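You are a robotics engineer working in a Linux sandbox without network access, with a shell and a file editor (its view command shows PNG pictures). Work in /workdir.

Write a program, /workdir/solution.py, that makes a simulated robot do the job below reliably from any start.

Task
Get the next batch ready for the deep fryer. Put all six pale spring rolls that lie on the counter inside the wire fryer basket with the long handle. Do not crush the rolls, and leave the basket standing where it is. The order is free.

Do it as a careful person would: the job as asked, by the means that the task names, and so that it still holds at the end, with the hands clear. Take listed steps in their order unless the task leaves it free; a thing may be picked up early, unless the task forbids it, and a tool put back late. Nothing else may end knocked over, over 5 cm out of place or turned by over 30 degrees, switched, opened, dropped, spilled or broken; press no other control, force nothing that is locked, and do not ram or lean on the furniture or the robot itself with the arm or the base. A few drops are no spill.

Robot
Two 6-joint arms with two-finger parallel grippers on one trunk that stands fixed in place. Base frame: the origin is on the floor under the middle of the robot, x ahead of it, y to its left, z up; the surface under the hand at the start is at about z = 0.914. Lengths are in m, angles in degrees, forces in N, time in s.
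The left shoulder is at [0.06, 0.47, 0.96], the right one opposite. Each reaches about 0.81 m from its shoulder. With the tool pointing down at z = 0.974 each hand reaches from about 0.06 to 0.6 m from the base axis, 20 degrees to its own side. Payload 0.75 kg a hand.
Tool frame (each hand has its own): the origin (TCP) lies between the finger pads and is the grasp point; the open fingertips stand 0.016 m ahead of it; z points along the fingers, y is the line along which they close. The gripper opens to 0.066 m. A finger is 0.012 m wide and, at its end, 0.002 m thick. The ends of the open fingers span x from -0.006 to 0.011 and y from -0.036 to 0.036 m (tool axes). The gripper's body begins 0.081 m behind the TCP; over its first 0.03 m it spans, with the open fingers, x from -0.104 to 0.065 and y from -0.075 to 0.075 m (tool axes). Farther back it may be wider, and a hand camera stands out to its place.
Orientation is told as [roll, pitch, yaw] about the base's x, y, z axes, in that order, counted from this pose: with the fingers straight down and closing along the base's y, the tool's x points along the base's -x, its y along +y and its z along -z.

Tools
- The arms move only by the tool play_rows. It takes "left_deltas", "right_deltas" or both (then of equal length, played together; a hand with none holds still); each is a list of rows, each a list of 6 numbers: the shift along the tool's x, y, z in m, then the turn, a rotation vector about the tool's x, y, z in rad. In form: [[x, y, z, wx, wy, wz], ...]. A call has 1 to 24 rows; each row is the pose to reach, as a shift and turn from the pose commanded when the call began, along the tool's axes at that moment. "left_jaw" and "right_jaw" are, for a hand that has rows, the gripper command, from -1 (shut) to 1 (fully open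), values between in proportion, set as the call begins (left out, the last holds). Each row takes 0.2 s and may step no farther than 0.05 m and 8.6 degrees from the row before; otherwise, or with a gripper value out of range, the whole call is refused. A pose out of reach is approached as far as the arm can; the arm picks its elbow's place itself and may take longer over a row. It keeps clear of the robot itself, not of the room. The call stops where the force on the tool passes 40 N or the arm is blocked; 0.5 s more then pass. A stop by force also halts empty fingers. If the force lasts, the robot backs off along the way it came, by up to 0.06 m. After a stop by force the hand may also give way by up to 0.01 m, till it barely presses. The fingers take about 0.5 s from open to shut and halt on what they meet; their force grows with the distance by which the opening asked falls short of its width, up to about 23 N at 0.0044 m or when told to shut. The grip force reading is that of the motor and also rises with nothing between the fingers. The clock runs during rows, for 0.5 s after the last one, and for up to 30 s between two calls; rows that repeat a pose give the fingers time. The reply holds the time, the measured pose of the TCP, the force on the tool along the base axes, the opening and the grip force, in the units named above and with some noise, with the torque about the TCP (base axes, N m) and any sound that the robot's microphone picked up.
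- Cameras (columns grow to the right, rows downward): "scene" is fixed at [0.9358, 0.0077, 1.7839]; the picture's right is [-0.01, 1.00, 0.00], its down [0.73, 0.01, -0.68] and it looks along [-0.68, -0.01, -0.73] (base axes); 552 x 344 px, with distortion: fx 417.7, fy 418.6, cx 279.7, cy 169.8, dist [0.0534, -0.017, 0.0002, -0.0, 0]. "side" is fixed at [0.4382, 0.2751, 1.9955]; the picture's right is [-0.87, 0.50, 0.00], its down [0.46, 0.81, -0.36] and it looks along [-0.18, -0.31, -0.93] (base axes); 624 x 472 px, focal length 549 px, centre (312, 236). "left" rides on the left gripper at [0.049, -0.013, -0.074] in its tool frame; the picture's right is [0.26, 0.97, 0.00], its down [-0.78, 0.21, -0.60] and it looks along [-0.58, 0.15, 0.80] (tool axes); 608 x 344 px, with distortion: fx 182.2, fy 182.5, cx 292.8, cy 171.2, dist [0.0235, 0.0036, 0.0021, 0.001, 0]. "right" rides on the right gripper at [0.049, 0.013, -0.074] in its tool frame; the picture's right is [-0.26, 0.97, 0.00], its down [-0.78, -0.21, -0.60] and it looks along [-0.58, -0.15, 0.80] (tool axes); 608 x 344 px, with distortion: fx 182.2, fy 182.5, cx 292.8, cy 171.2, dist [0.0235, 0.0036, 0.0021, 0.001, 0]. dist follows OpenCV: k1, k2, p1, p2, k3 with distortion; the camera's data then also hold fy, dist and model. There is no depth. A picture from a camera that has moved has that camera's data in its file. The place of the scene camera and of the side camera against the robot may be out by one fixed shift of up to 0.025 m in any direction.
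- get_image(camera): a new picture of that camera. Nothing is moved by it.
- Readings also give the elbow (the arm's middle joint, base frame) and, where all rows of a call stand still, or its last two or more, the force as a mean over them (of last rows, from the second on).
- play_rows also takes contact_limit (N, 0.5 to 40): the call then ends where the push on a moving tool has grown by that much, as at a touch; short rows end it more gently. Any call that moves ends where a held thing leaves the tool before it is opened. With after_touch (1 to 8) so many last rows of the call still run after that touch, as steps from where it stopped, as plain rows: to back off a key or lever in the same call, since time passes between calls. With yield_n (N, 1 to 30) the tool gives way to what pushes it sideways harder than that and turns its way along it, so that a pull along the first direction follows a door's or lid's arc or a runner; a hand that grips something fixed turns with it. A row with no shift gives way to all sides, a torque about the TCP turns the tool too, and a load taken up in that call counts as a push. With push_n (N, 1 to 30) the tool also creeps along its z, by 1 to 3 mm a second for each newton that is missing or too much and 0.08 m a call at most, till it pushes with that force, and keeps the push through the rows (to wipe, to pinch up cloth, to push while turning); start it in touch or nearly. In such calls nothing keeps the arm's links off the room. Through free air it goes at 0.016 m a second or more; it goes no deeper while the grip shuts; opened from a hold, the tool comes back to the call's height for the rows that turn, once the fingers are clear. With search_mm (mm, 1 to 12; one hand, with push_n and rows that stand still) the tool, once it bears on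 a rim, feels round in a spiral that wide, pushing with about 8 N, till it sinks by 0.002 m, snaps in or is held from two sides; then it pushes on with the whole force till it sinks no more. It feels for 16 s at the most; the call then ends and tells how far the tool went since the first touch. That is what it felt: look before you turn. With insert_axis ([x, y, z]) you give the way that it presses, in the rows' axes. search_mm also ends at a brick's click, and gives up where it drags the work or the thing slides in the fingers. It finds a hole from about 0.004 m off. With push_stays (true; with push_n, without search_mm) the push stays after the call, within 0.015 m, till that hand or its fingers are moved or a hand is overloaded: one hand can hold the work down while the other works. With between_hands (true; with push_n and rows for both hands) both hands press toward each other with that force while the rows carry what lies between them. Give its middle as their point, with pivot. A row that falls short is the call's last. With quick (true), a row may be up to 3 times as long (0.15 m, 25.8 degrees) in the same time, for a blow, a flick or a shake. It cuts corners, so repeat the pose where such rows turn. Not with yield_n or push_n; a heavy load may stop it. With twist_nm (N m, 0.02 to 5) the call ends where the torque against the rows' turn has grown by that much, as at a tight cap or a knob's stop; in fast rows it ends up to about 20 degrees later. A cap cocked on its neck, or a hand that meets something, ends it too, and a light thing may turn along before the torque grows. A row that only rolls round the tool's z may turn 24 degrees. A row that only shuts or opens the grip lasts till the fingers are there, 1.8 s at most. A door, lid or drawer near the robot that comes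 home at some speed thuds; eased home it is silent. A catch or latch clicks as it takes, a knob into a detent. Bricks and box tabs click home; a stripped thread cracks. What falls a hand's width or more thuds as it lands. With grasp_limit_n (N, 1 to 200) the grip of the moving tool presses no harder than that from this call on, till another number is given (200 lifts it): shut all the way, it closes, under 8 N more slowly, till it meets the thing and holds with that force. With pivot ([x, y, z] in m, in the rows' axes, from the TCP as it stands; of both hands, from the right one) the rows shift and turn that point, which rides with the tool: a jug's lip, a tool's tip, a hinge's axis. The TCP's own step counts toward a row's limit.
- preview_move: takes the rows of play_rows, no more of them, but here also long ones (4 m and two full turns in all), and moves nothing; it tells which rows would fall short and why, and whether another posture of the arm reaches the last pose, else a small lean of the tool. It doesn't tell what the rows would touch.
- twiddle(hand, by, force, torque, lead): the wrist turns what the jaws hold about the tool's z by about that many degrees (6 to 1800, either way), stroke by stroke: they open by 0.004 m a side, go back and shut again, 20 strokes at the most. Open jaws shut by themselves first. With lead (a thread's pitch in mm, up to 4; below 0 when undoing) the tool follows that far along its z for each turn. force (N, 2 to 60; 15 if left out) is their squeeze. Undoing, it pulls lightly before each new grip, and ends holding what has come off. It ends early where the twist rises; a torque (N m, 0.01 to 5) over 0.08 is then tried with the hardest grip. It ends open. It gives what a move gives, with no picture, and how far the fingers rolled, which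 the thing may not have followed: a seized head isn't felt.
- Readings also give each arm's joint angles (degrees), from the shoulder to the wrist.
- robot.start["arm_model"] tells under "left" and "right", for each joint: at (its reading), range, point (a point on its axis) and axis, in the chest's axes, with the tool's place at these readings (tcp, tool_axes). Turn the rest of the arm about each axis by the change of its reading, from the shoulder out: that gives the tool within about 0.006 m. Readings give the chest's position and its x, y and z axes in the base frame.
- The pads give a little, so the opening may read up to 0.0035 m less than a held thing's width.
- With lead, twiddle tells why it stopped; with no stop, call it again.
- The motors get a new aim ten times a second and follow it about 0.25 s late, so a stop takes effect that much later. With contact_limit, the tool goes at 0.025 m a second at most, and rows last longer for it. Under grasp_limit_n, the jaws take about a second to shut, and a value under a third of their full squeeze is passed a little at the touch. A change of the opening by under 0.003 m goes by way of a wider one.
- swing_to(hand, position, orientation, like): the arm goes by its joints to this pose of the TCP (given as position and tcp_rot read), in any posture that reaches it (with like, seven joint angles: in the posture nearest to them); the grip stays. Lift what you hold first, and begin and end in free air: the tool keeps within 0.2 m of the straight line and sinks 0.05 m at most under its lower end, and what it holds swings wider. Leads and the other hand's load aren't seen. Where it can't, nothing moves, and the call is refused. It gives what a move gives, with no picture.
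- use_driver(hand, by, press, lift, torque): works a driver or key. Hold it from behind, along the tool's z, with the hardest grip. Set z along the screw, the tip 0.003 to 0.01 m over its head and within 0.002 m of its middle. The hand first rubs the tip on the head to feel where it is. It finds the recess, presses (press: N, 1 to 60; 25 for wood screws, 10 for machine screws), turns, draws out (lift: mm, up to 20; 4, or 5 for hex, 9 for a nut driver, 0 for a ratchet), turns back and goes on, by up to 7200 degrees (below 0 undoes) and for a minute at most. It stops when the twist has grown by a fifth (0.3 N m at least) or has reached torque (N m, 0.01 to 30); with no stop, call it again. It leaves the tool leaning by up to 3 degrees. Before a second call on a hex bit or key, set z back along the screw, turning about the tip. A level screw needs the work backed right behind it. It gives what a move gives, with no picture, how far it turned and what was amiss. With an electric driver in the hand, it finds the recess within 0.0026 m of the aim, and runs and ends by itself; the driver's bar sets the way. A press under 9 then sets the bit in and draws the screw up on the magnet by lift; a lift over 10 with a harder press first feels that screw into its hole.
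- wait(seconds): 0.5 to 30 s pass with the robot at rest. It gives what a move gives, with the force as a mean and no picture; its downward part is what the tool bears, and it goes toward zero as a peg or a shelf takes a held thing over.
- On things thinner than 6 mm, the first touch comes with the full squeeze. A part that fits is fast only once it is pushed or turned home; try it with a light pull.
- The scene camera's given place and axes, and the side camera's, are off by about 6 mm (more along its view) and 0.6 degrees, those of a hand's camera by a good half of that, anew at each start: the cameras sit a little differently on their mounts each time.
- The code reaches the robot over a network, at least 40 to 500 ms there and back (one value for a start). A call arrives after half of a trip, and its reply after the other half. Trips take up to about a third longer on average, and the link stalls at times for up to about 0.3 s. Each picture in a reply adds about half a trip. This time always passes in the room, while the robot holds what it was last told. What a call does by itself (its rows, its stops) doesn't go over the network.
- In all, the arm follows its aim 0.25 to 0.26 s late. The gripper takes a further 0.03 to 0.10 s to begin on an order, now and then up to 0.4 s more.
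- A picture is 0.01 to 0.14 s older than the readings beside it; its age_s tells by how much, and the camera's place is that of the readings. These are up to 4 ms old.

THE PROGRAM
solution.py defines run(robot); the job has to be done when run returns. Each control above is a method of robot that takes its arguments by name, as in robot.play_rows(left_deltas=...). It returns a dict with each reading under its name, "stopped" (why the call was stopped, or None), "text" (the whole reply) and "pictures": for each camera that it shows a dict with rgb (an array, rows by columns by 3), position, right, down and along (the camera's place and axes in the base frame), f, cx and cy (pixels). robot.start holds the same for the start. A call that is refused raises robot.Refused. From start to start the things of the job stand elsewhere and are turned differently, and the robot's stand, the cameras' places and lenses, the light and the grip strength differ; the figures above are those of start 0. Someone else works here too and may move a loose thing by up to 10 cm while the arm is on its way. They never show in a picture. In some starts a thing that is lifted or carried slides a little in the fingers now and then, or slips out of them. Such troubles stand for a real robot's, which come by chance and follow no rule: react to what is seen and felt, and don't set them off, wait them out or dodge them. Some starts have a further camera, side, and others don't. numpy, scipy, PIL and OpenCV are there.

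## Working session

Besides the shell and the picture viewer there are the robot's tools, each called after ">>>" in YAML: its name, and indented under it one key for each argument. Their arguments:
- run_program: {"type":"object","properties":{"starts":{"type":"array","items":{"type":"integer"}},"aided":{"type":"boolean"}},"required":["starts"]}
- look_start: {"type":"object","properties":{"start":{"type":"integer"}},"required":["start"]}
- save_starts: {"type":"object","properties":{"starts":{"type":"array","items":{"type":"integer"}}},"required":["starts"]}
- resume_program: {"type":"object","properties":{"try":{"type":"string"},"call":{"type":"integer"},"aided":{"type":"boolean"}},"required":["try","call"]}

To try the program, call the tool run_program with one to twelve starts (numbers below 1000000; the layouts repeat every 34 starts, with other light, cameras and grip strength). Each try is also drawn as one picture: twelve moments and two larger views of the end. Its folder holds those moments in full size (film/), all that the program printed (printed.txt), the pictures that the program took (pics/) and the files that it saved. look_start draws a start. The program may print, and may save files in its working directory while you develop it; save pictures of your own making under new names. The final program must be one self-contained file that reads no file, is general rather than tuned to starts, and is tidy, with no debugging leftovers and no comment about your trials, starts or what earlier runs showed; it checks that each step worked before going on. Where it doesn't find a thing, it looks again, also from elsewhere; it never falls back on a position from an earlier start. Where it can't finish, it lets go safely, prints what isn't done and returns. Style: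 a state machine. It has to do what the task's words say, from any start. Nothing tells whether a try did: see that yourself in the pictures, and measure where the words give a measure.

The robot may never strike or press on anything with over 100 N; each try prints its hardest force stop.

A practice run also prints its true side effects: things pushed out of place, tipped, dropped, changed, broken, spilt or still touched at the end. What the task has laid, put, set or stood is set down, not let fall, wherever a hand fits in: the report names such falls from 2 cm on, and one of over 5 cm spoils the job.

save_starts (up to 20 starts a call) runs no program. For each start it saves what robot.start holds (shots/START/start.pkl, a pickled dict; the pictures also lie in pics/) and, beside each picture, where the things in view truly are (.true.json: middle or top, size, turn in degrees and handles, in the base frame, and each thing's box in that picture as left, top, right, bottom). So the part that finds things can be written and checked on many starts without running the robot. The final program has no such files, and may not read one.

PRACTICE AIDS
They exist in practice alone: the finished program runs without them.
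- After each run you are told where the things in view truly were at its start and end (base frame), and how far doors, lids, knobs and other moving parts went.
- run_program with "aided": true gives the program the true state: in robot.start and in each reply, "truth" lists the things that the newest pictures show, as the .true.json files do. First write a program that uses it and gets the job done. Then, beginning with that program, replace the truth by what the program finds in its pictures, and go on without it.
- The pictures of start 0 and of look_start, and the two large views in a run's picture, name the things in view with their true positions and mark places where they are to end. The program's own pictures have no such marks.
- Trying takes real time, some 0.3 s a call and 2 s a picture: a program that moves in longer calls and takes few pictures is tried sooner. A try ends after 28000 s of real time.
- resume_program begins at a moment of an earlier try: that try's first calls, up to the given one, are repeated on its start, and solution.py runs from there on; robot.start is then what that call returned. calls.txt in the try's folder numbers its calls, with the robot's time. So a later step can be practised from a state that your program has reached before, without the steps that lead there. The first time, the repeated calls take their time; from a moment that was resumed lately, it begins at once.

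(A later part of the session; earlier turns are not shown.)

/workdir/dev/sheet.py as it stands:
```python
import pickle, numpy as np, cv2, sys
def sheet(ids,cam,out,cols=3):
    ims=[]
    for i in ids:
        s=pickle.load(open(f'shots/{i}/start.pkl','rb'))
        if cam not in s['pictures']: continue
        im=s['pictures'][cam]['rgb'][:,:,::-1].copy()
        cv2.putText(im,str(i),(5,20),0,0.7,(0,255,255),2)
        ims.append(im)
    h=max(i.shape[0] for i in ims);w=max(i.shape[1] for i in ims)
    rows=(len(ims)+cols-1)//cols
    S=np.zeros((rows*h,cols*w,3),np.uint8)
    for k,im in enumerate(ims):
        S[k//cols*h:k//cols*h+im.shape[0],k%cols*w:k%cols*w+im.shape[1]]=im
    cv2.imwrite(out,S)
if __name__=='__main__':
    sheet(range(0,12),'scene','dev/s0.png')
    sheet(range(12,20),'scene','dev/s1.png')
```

View /workdir/dev/s1.png

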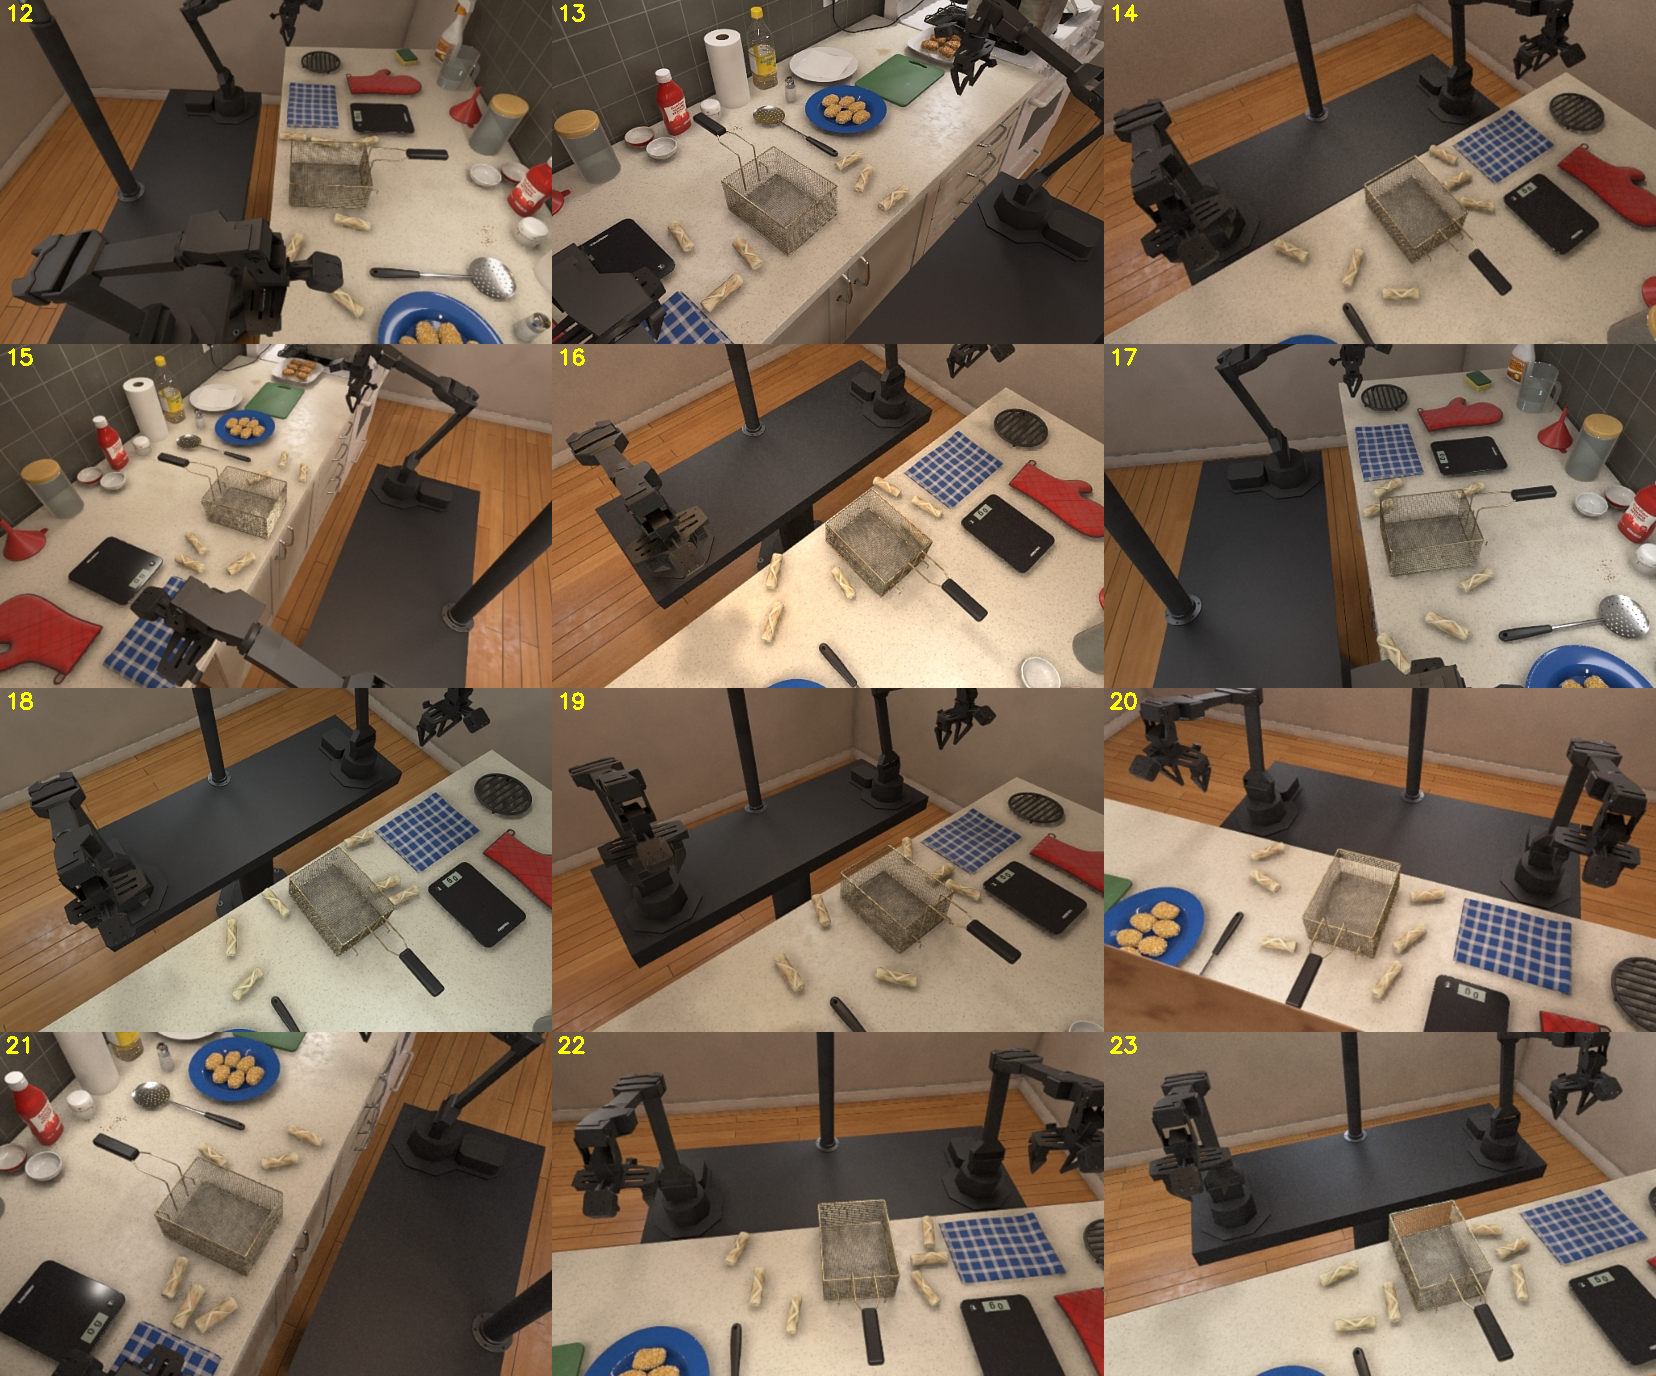

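View /workdir/dev/s2.png

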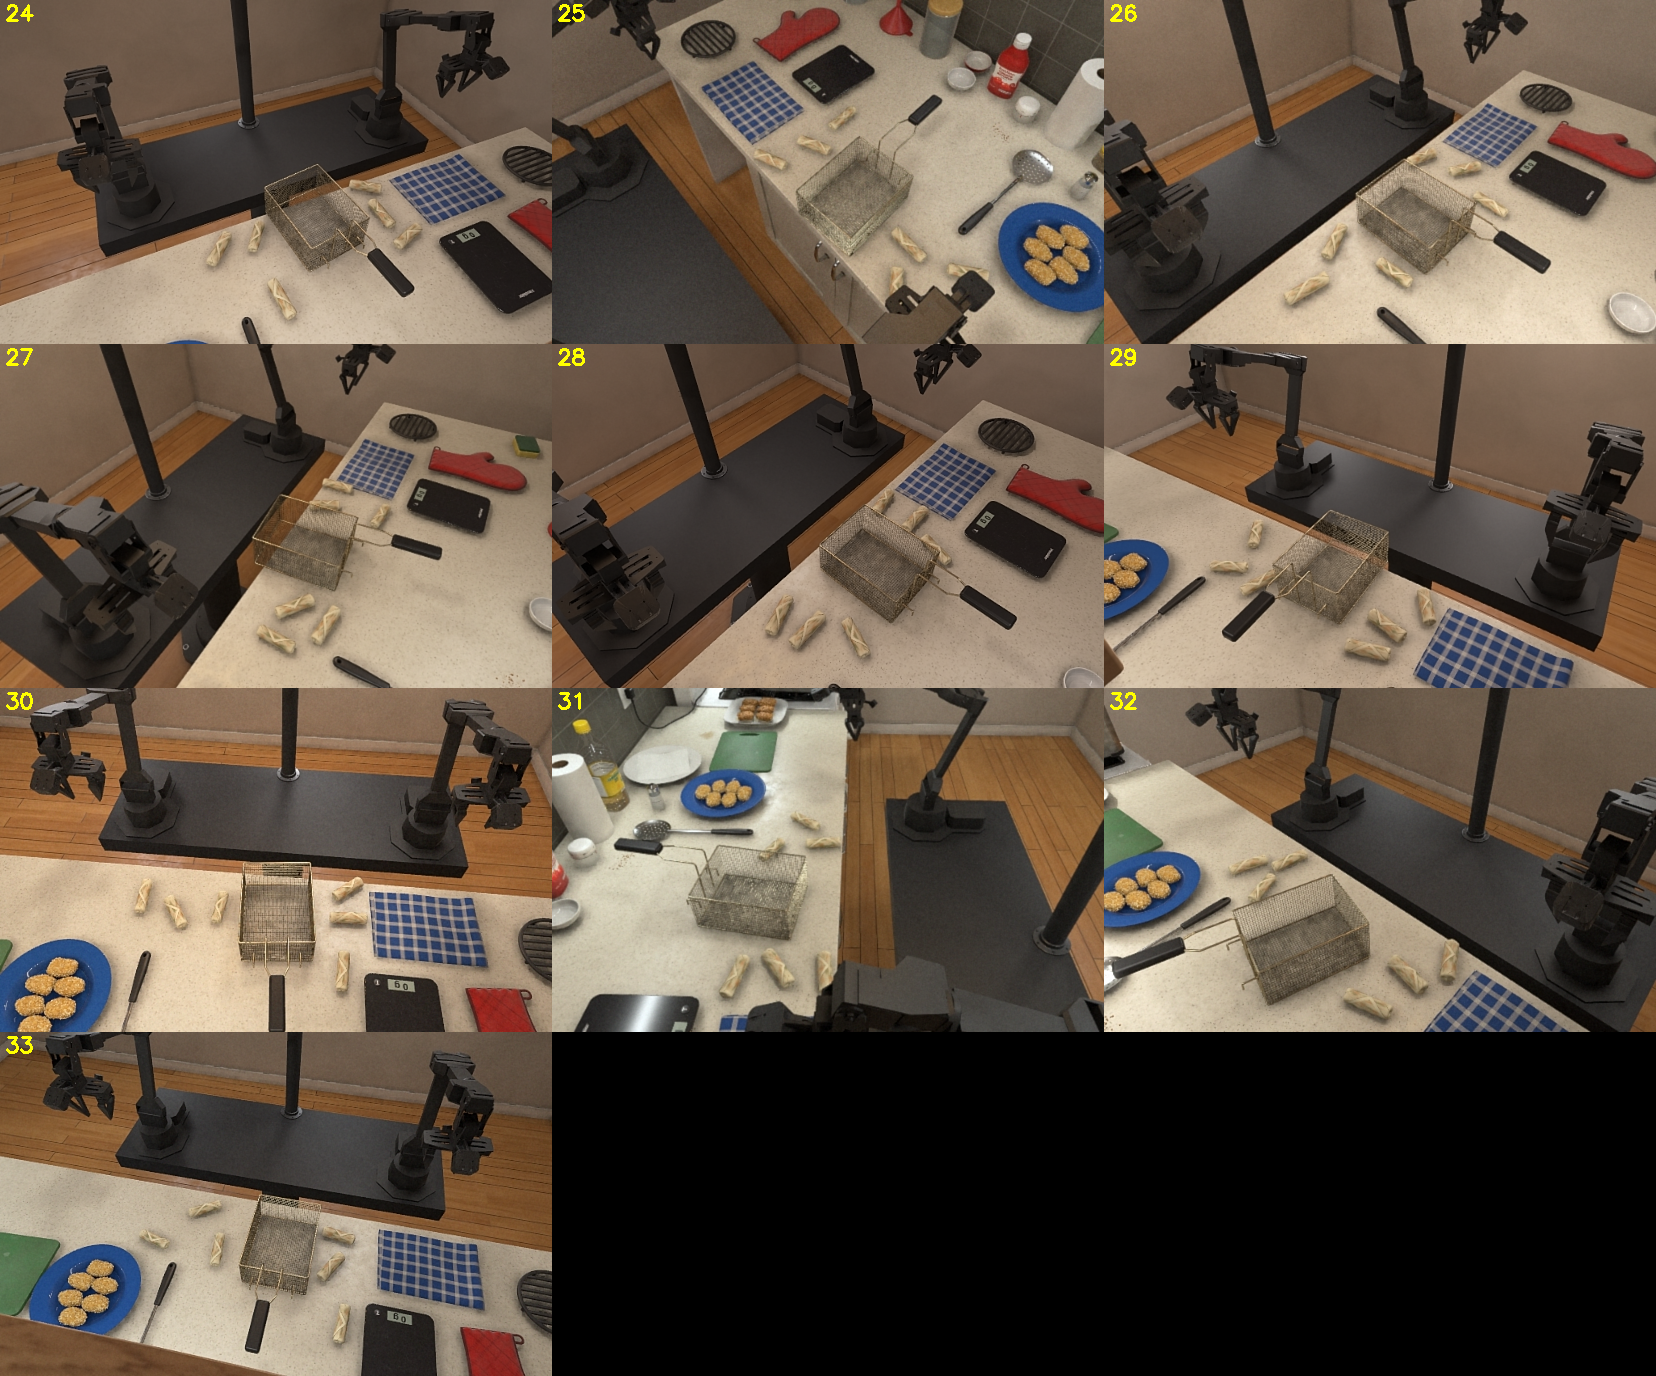

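```bash
cd /workdir; python3 - <<'E'
import sys; sys.path.insert(0,'dev')
from sheet import *
sheet(range(0,9),'side','dev/s0.png')
sheet(range(9,18),'side','dev/s1.png')
for i in range(34):
    s=pickle.load(open(f'shots/{i}/start.pkl','rb'))
    p=s['pictures']['side']; print(i,p['position'],p['f'],p['rgb'].shape,p['along'])
def crop(i,cam,box,k):
    s=pickle.load(open(f'shots/{i}/start.pkl','rb'))
    im=s['pictures'][cam]['rgb'][box[1]:box[3],box[0]:box[2],::-1]
    return cv2.resize(im,None,fx=k,fy=k,interpolation=cv2.INTER_CUBIC)
a=crop(31,'scene',(50,120,300,320),3); b=crop(13,'scene',(110,100,360,300),3)
c=crop(32,'scene',(0,140,350,340),3)[:, :750]; d=crop(0,'side',(50,200,400,440),3)[:600,:750]
cv2.imwrite('dev/c.png',np.vstack([np.hstack([a,b]),np.hstack([c,d])]))
E
```

```text
0 [0.4382 0.2751 1.9955] 549.4 (472, 624, 3) [-0.1766 -0.3096 -0.9343]
1 [-0.0148 -0.0611  2.0302] 518.7 (472, 624, 3) [ 0.3653  0.0567 -0.9291]
2 [ 0.5517 -0.139   2.0596] 561.0 (472, 624, 3) [-0.1795  0.127  -0.9755]
3 [0.2832 0.0032 2.0506] 527.3 (472, 624, 3) [ 0.0505 -0.0359 -0.9981]
4 [ 0.0724 -0.1376  1.9867] 648.4 (472, 624, 3) [ 0.3659  0.1892 -0.9112]
5 [0.4576 0.3261 2.0098] 641.2 (472, 624, 3) [-0.0632 -0.3346 -0.9403]
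6 [ 0.437  -0.0701  2.0575] 491.9 (472, 624, 3) [-0.0527  0.0869 -0.9948]
7 [0.3156 0.2918 2.0019] 557.0 (472, 624, 3) [-0.0202 -0.3086 -0.951 ]
8 [0.4804 0.0137 2.0426] 648.4 (472, 624, 3) [-0.1524 -0.0073 -0.9883]
9 [0.4359 0.1726 2.0257] 564.6 (472, 624, 3) [-0.2329 -0.1793 -0.9558]
10 [ 6.4700e-01 -1.0000e-04  2.0308e+00] 510.5 (472, 624, 3) [-2.707e-01  7.000e-04 -9.627e-01]
11 [ 0.3381 -0.1115  2.0448] 553.6 (472, 624, 3) [-0.026   0.1275 -0.9915]
12 [0.5075 0.0606 2.057 ] 526.6 (472, 624, 3) [-0.1516 -0.1102 -0.9823]
13 [ 0.047  -0.0399  1.9941] 474.2 (472, 624, 3) [ 0.2959  0.1235 -0.9472]
14 [0.4589 0.137  2.0263] 561.8 (472, 624, 3) [-0.2337 -0.1697 -0.9574]
15 [ 0.5793 -0.1479  2.0363] 532.0 (472, 624, 3) [-0.2172  0.0883 -0.9721]
16 [ 0.1262 -0.0541  2.0726] 648.4 (472, 624, 3) [ 0.2335 -0.0132 -0.9723]
17 [ 0.3405 -0.0703  2.0504] 648.4 (472, 624, 3) [-0.0084  0.0653 -0.9978]
18 [0.3255 0.2222 2.0321] 552.8 (472, 624, 3) [ 0.0615 -0.2747 -0.9596]
19 [0.6103 0.0382 2.0593] 489.0 (472, 624, 3) [-0.2049 -0.0066 -0.9788]
20 [0.2637 0.2045 2.0258] 607.8 (472, 624, 3) [ 0.0443 -0.2675 -0.9626]
21 [ 0.4448 -0.1721  2.0354] 583.4 (472, 624, 3) [-0.1297  0.19   -0.9732]
22 [ 0.1238 -0.2142  2.013 ] 530.7 (472, 624, 3) [ 0.1044  0.1925 -0.9757]
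23 [ 0.3282 -0.0954  2.0572] 561.8 (472, 624, 3) [ 0.0783  0.0895 -0.9929]
24 [ 0.2934 -0.1755  2.0375] 592.6 (472, 624, 3) [ 0.0402  0.1544 -0.9872]
25 [ 0.6793 -0.1053  2.0877] 528.4 (472, 624, 3) [-0.2575  0.0481 -0.9651]
26 [0.2791 0.1928 2.0312] 648.4 (472, 624, 3) [ 0.0592 -0.1817 -0.9816]
27 [ 0.091  -0.0727  2.0139] 631.7 (472, 624, 3) [ 0.2254 -0.0305 -0.9738]
28 [ 0.2828 -0.0273  2.0533] 566.7 (472, 624, 3) [ 0.0515  0.0336 -0.9981]
29 [ 0.2547 -0.3323  1.9844] 507.8 (472, 624, 3) [ 0.1202  0.3571 -0.9263]
30 [0.3924 0.1548 2.044 ] 577.4 (472, 624, 3) [-0.0616 -0.1214 -0.9907]
31 [0.5857 0.0312 2.034 ] 603.3 (472, 624, 3) [-0.2218  0.0443 -0.9741]
32 [0.4626 0.007  2.05  ] 648.4 (472, 624, 3) [-0.1291 -0.0019 -0.9916]
33 [0.3107 0.3234 2.0004] 573.8 (472, 624, 3) [ 0.1431 -0.3234 -0.9354]
```

View /workdir/dev/s0.png

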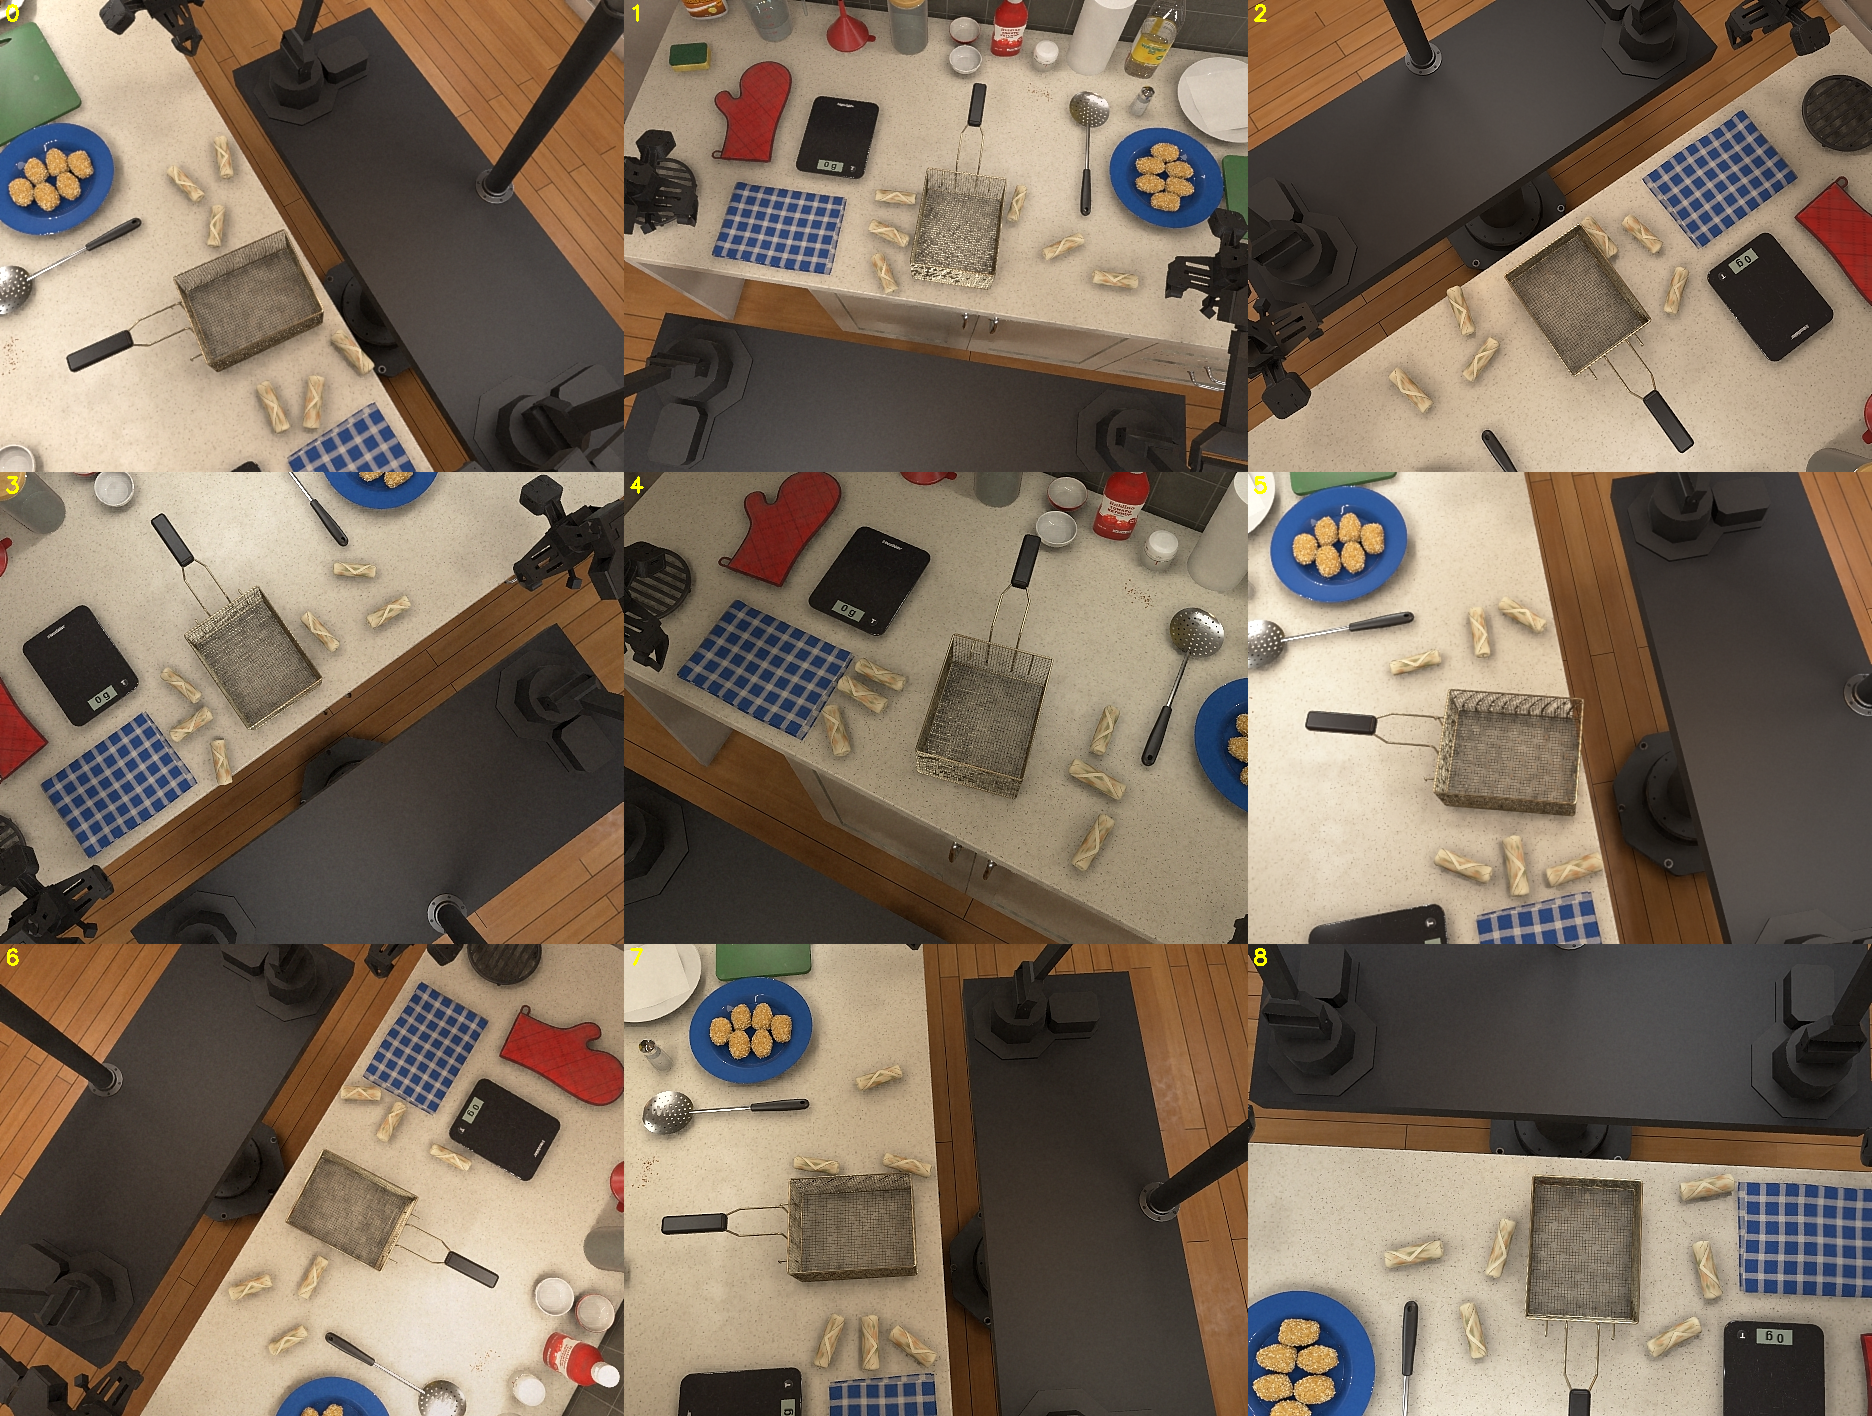

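View /workdir/dev/c.png

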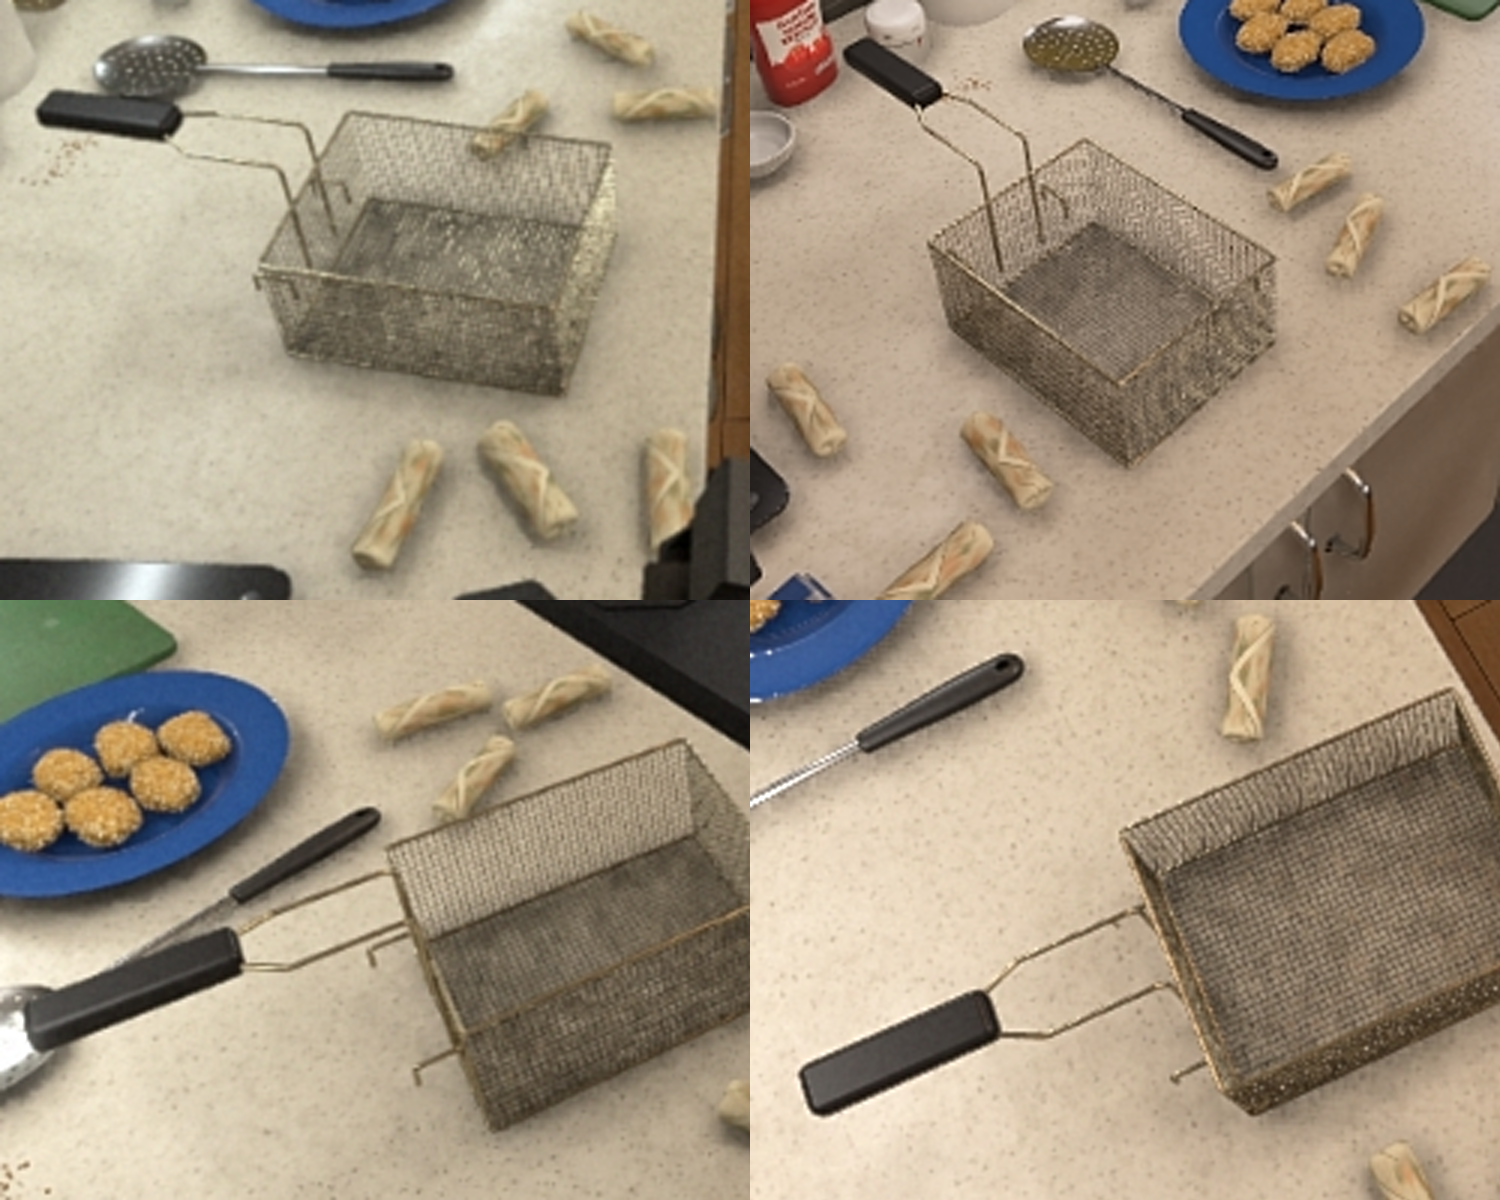

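```bash
cd /workdir; cat > dev/lib.py <<'E'
import pickle, json, glob, numpy as np, cv2
from scipy.spatial.transform import Rotation as Rot
def load(i): return pickle.load(open(f'/workdir/shots/{i}/start.pkl','rb'))
def truth(i):
    th={}
    for f in glob.glob(f'/workdir/shots/{i}/pics/*.true.json'):
        for t in json.load(open(f))['things']:
            th[(t['name'],tuple(t.get('centre',t.get('top',[]))))]=t
    return list(th.values())
def proj(p,P,dR=None,dt=None):
    R=np.array([p['right'],p['down'],p['along']],float); c=np.array(p['position'],float)
    if dR is not None: R=R@dR.T
    if dt is not None: c=c+dt
    q=(np.asarray(P,float)-c)@R.T
    x=q[...,0]/q[...,2]; y=q[...,1]/q[...,2]
    d=p.get('dist',[0]*5); r2=x*x+y*y; k=1+d[0]*r2+d[1]*r2*r2+d[4]*r2**3
    xd=x*k+2*d[2]*x*y+d[3]*(r2+2*x*x); yd=y*k+d[2]*(r2+2*y*y)+2*d[3]*x*y
    return np.stack([p['f']*xd+p['cx'],p.get('fy',p['f'])*yd+p['cy']],-1)
def crop(p,box,k):
    im=p['rgb'][box[1]:box[3],box[0]:box[2],::-1]
    return cv2.resize(im,None,fx=k,fy=k,interpolation=cv2.INTER_CUBIC)
E
python3 - <<'E'
import sys; sys.path.insert(0,'dev')
from lib import *
def g(im): return (255*(im/255.)**0.55).astype(np.uint8)
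L=[]
for i,cam,side in [(1,'scene','right'),(30,'scene','right'),(29,'scene','right'),(24,'scene','left'),(15,'scene','left'),(12,'scene','right'),(3,'side','right'),(2,'side','right')]:
    s=load(i);p=s['pictures'][cam]
    c=proj(p,np.array(s[side+'_position'])+[0,0,0.08]).astype(int)
    im=cv2.copyMakeBorder(p['rgb'][:,:,::-1],100,100,100,100,0)
    im=im[c[1]+25:c[1]+175,c[0]+25:c[0]+175]
    L.append(g(cv2.resize(im,(420,420),interpolation=cv2.INTER_CUBIC)))
cv2.imwrite('dev/c.png',np.vstack([np.hstack(L[:4]),np.hstack(L[4:])]))
E
```

```text
(no output)
```

View /workdir/dev/c.png

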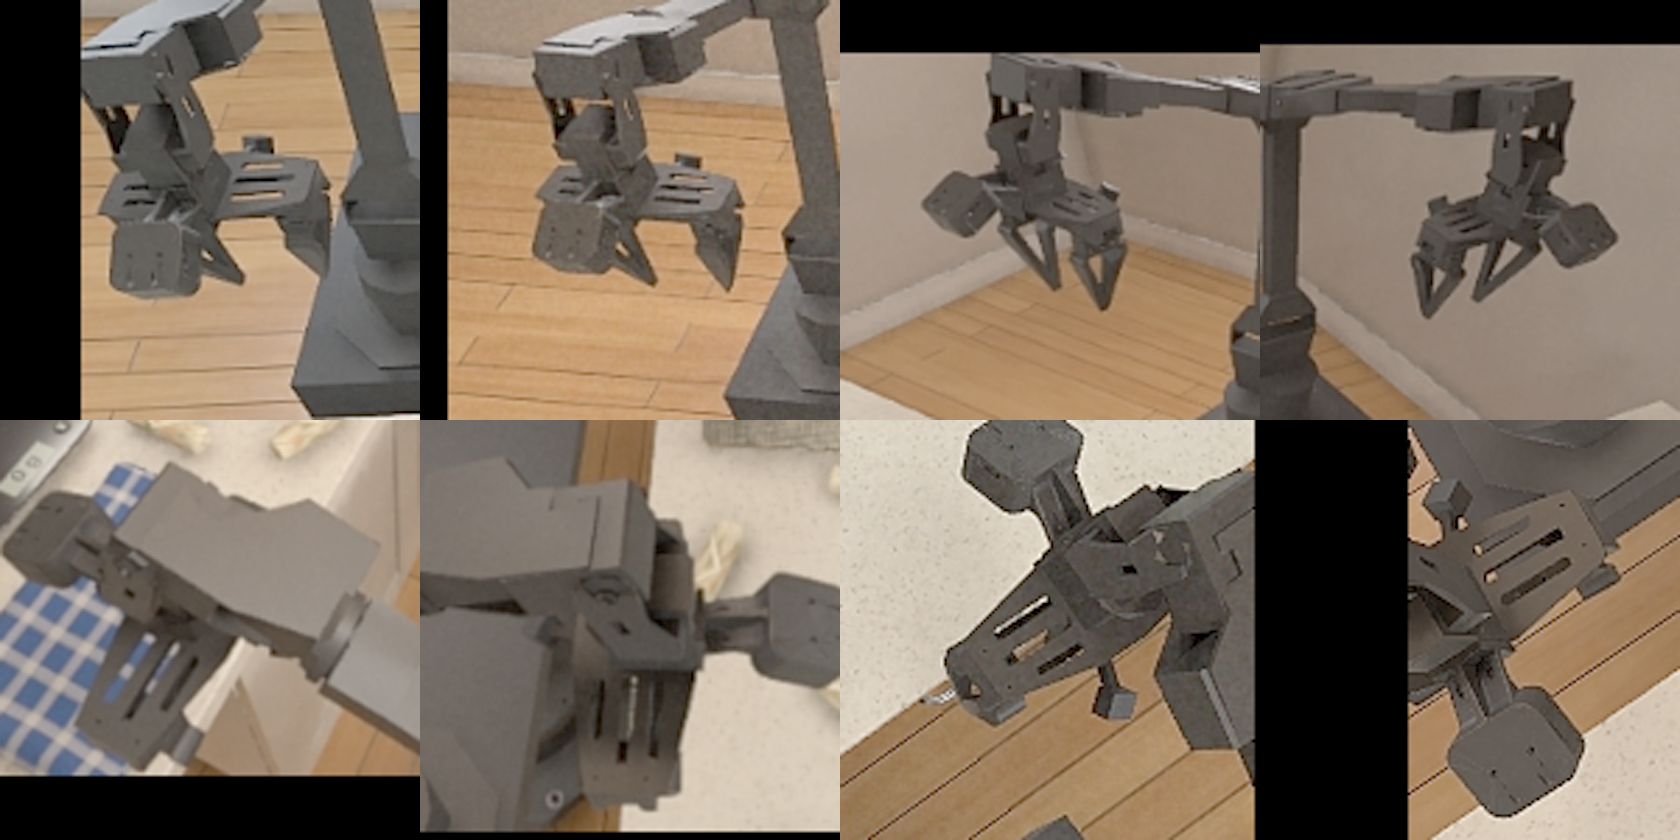

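```bash
cd /workdir; cat > dev/basket_meas.py <<'E'
import sys; sys.path.insert(0,'dev')
from lib import *
from scipy.optimize import least_squares
# clicked points (in the 3x crops), basket frame: u toward handle, v to its left
def T(i):
    b=[t for t in truth(i) if t['name']=='fryer basket'][0]
    a=np.radians(b['yaw']-90); R=np.array([[np.cos(a),-np.sin(a),0],[np.sin(a),np.cos(a),0],[0,0,1]])
    return R,np.array([b['top'][0],b['top'][1],0.914])
def px(x,y,ox,oy): return np.array([(x+.5)/3-.5+ox,(y+.5)/3-.5+oy])
obs={31:[('r',1,-1,px(348,113,50,120)),('r',-1,-1,px(611,145,50,120)),('r',-1,1,px(556,308,50,120)),('r',1,1,px(257,266,50,120)),('f',1,-1,px(375,200,50,120)),('f',1,1,px(288,352,50,120)),('f',-1,1,px(561,394,50,120)),('tip',0,0,px(40,105,50,120)),('root',0,0,px(180,120,50,120)),('bend',0,-1,px(305,126,50,120)),('bend',0,1,px(281,169,50,120))],
13:[('r',1,-1,px(1085-750,140,110,100)),('r',-1,-1,px(1276-750,258,110,100)),('r',-1,1,px(1122-750,382,110,100)),('r',1,1,px(929-750,243,110,100)),('f',-1,1,px(1130-750,466,110,100)),('f',-1,-1,px(1275-750,342,110,100)),('f',1,1,px(950-750,328,110,100)),('f',1,-1,px(1095-750,224,110,100)),('tip',0,0,px(853-750,46,110,100)),('root',0,0,px(932-750,98,110,100)),('bend',0,-1,px(1024-750,134,110,100)),('bend',0,1,px(980-750,166,110,100))],
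32:[('r',1,-1,px(388,848-600,0,140)),('r',-1,-1,px(684,740-600,0,140)),('r',1,1,px(464,1036-600,0,140)),('f',1,1,px(496,1130-600,0,140)),('f',-1,-1,px(692,836-600,0,140)),('f',1,-1,px(428,942-600,0,140)),('tip',0,0,px(30,1022-600,0,140)),('root',0,0,px(240,950-600,0,140))]}
def res(x):
    out=[]
    for k,(i,ob) in enumerate(obs.items()):
        p=load(i)['pictures']['scene']; R,t=T(i); dt=x[13+3*k:16+3*k]
        for kind,a,b,uv in ob:
            P={'r':[a*x[0],b*x[1],x[2]],'f':[a*x[3],b*x[4],0.002],'tip':[x[5],0,x[6]],'root':[x[7],0,x[8]],'bend':[x[9],b*x[10],x[11]]}[kind]
            out+=list(proj(p,R@P+t,dt=dt)-uv)
        out+=list(dt/0.015)
    return np.array(out)
x0=np.r_[.11,.085,.1,.107,.082,.33,.19,.22,.17,.12,.03,.15,0,np.zeros(9)]
r=least_squares(res,x0); print(np.round(r.x,4), np.std(r.fun))
E
python3 dev/basket_meas.py
```

```text
[ 1.129e-01  8.740e-02  1.049e-01  1.103e-01  8.730e-02  3.175e-01
  1.562e-01  2.092e-01  1.525e-01  1.156e-01  2.450e-02  1.450e-01
  5.569e-01  1.100e-02  6.500e-03 -5.000e-04 -7.400e-03 -4.800e-03
  4.900e-03 -2.030e-02 -2.200e-03 -4.000e-04] 0.6302970324692411
```

```bash
cd /workdir
cat > solution.py <<'E'
import pickle, numpy as np
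from scipy.spatial.transform import Rotation as Rot
R0=np.diag([-1.,1,-1])
def rpy(R): return Rot.from_matrix(R@R0).as_euler('xyz',degrees=True).tolist()
def run(robot):
    log=[]
    def rec(tag,r):
        log.append((tag,r)); return r
    az=np.radians(-30)
    base=Rot.from_euler('z',az).as_matrix()@Rot.from_euler('y',-85,degrees=True).as_matrix()@R0
    pos=[0.66,0.10,1.33]
    first=True
    for jaw in (1,-0.1):
        for roll in (0,45,90,135) if jaw==1 else (90,0):
            R=base@Rot.from_euler('z',roll,degrees=True).as_matrix()
            try:
                r=robot.swing_to(hand='left',position=pos,orientation=rpy(R))
            except robot.Refused as e:
                print('refused',e); continue
            if first: print(r['text']); print(list(r))
            r=robot.play_rows(left_deltas=[[0]*6]*3,left_jaw=jaw)
            if first: print(r['text']); print(list(r), list(r['pictures']))
            for c in ('side','scene','left'):
                g=rec((jaw,roll,c),robot.get_image(camera=c))
                if first: print(g['text']); print(list(g))
                first=False
            rec((jaw,roll,'read'),r)
    print(robot.preview_move(left_deltas=[[0,0,0.1,0,0,0],[0,0,0.3,0,0,0]])['text'])
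    pickle.dump(log,open('log.pkl','wb'))
E
```

```text
(no output)
```

>>> run_program:
  starts: [8]
  aided: true

```text
start 8: the program ran to its end; ended at 1 s after 7 calls; force stops 0; side effects: none; picture: runs/003_start8/film.png
truly, at the start (base frame, m): spring roll middle [0.583, -0.129, 0.926], turned 19.0 degrees; fryer basket top [0.44, 0.05, 0.918], turned 90.0 degrees; spring roll middle [0.442, -0.091, 0.925], turned 167.0 degrees; spring roll middle [0.46, -0.24, 0.926], turned 105.0 degrees; spring roll middle [0.578, 0.212, 0.926], turned -59.0 degrees; spring roll middle [0.462, 0.266, 0.926], turned 15.0 degrees; spring roll middle [0.318, 0.264, 0.927], turned -76.0 degrees; tea towel middle [0.399, 0.46, 0.917], its own corners [[0.304, 0.322, 0.915], [0.31, 0.321, 0.917], [0.31, 0.331, 0.918], [0.307, 0.333, 0.919]], 26% lying open; kitchen scale tare button middle [0.569, 0.325, 0.933], slid to -0.0 (shut 0.0, open 0.002); raw chicken nugget middle [0.6, -0.42, 0.933], turned -89.0 degrees; trivet middle [0.44, 0.77, 0.923], turned -90.0 degrees; raw chicken nugget middle [0.642, -0.454, 0.933], turned -93.0 degrees; raw chicken nugget middle [0.642, -0.386, 0.933], turned 94.0 degrees; kitchen scale middle [0.655, 0.38, 0.923], turned -90.0 degrees; dinner plate middle [0.665, -0.42, 0.926], turned -90.0 degrees
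truly, at the end (base frame, m): spring roll middle [0.583, -0.129, 0.926], turned 19.0 degrees; fryer basket top [0.44, 0.05, 0.918], turned 90.0 degrees; spring roll middle [0.442, -0.091, 0.925], turned 167.0 degrees; spring roll middle [0.46, -0.24, 0.926], turned 105.0 degrees; spring roll middle [0.578, 0.212, 0.926], turned -59.0 degrees; spring roll middle [0.462, 0.266, 0.926], turned 15.0 degrees; spring roll middle [0.318, 0.264, 0.927], turned -76.0 degrees; tea towel middle [0.399, 0.46, 0.917], its own corners [[0.304, 0.322, 0.915], [0.31, 0.321, 0.917], [0.31, 0.331, 0.918], [0.307, 0.333, 0.919]], 26% lying open; kitchen scale tare button middle [0.569, 0.325, 0.933], slid to -0.0 (shut 0.0, open 0.002); raw chicken nugget middle [0.6, -0.42, 0.933], turned -89.0 degrees; trivet middle [0.44, 0.77, 0.923], turned -90.0 degrees; raw chicken nugget middle [0.642, -0.454, 0.933], turned -93.0 degrees; raw chicken nugget middle [0.642, -0.386, 0.933], turned 94.0 degrees; kitchen scale middle [0.655, 0.38, 0.923], turned -90.0 degrees; dinner plate middle [0.665, -0.42, 0.926], turned -90.0 degrees
truly, parts that move: kitchen scale tare button slides from 0 (shut) to 2 (open) mm: -0 at the start, -0 to -0 on the way, -0 at the end
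refused it found no way there; nothing moved
refused it found no way there; nothing moved
refused it found no way there; nothing moved
refused it found no way there; nothing moved
refused it found no way there; nothing moved
refused it found no way there; nothing moved
every row is in reach
```

```bash
cd /workdir; cat > dev/head.py <<'E'
import pickle, numpy as np
from scipy.spatial.transform import Rotation as Rot
R0=np.diag([-1.,1,-1])
def rpy(R): return Rot.from_matrix(R@R0).as_euler('xyz',degrees=True).tolist()
def mat(r): return Rot.from_euler('xyz',r,degrees=True).as_matrix()@R0
def rot(ax,d): return Rot.from_euler(ax,d,degrees=True).as_matrix()
class Arm:
    def __init__(s,robot,side):
        s.robot=robot; s.side=side; s.r=robot.start
        s.p,s.R=s.meas()
    def meas(s): return np.array(s.r[s.side+'_position']),mat(s.r[s.side+'_tcp_rot'])
    def go(s,p,R,step=0.04,turn=7,hold=1,jaw=None,**kw):
        p=np.array(p,float)
        while True:
            d=s.R.T@(p-s.p); w=Rot.from_matrix(s.R.T@R).as_rotvec()
            n=max(1,int(np.ceil(max(np.linalg.norm(d)/step,np.degrees(np.linalg.norm(w))/turn))))
            m=min(n,24-hold)
            rows=[list(np.r_[d,w]*k/n) for k in range(1,m+1)]
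            if m==n: rows+= [rows[-1]]*hold
            a={s.side+'_deltas':rows}
            if jaw is not None: a[s.side+'_jaw']=jaw
            s.r=s.robot.play_rows(**a,**kw)
            s.p=s.p+s.R@d*m/n; s.R=s.R@Rot.from_rotvec(w*m/n).as_matrix()
            if s.r['stopped']:
                print('STOP',s.r['text']); s.p,s.R=s.meas(); return s.r
            if m==n: return s.r
    def err(s):
        p,R=s.meas(); return np.round((p-s.p)*1000,1),np.round(np.degrees(Rot.from_matrix(R@s.R.T).as_rotvec()),1)
E
cat dev/head.py > solution.py; cat >> solution.py <<'E'
def run(robot):
    log=[]
    def rec(tag,r):
        log.append((tag,r)); return r
    A=Arm(robot,'left')
    base=rot('z',-35)@rot('y',-88)@R0
    pos=[0.60,0.09,1.30]
    first=True
    for jaw in (1,-0.1):
        for roll in (0,45,90,135) if jaw==1 else (90,0):
            r=A.go(pos,base@rot('z',roll),jaw=jaw,hold=2)
            print(A.err(), r['left_width'], r['left_contact_force'])
            if first: print(r['text']); print(list(r), list(r['pictures']))
            for c in ('side','scene','left'):
                g=rec((jaw,roll,c),robot.get_image(camera=c))
                if first: print(g['text']); print(list(g))
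                first=False
            rec((jaw,roll,'read'),r)
    print(robot.preview_move(left_deltas=[[0,0,0.1,0,0,0],[0,0,0.3,0,0,0]]))
    pickle.dump(log,open('log.pkl','wb'))
E
```

```text
(no output)
```

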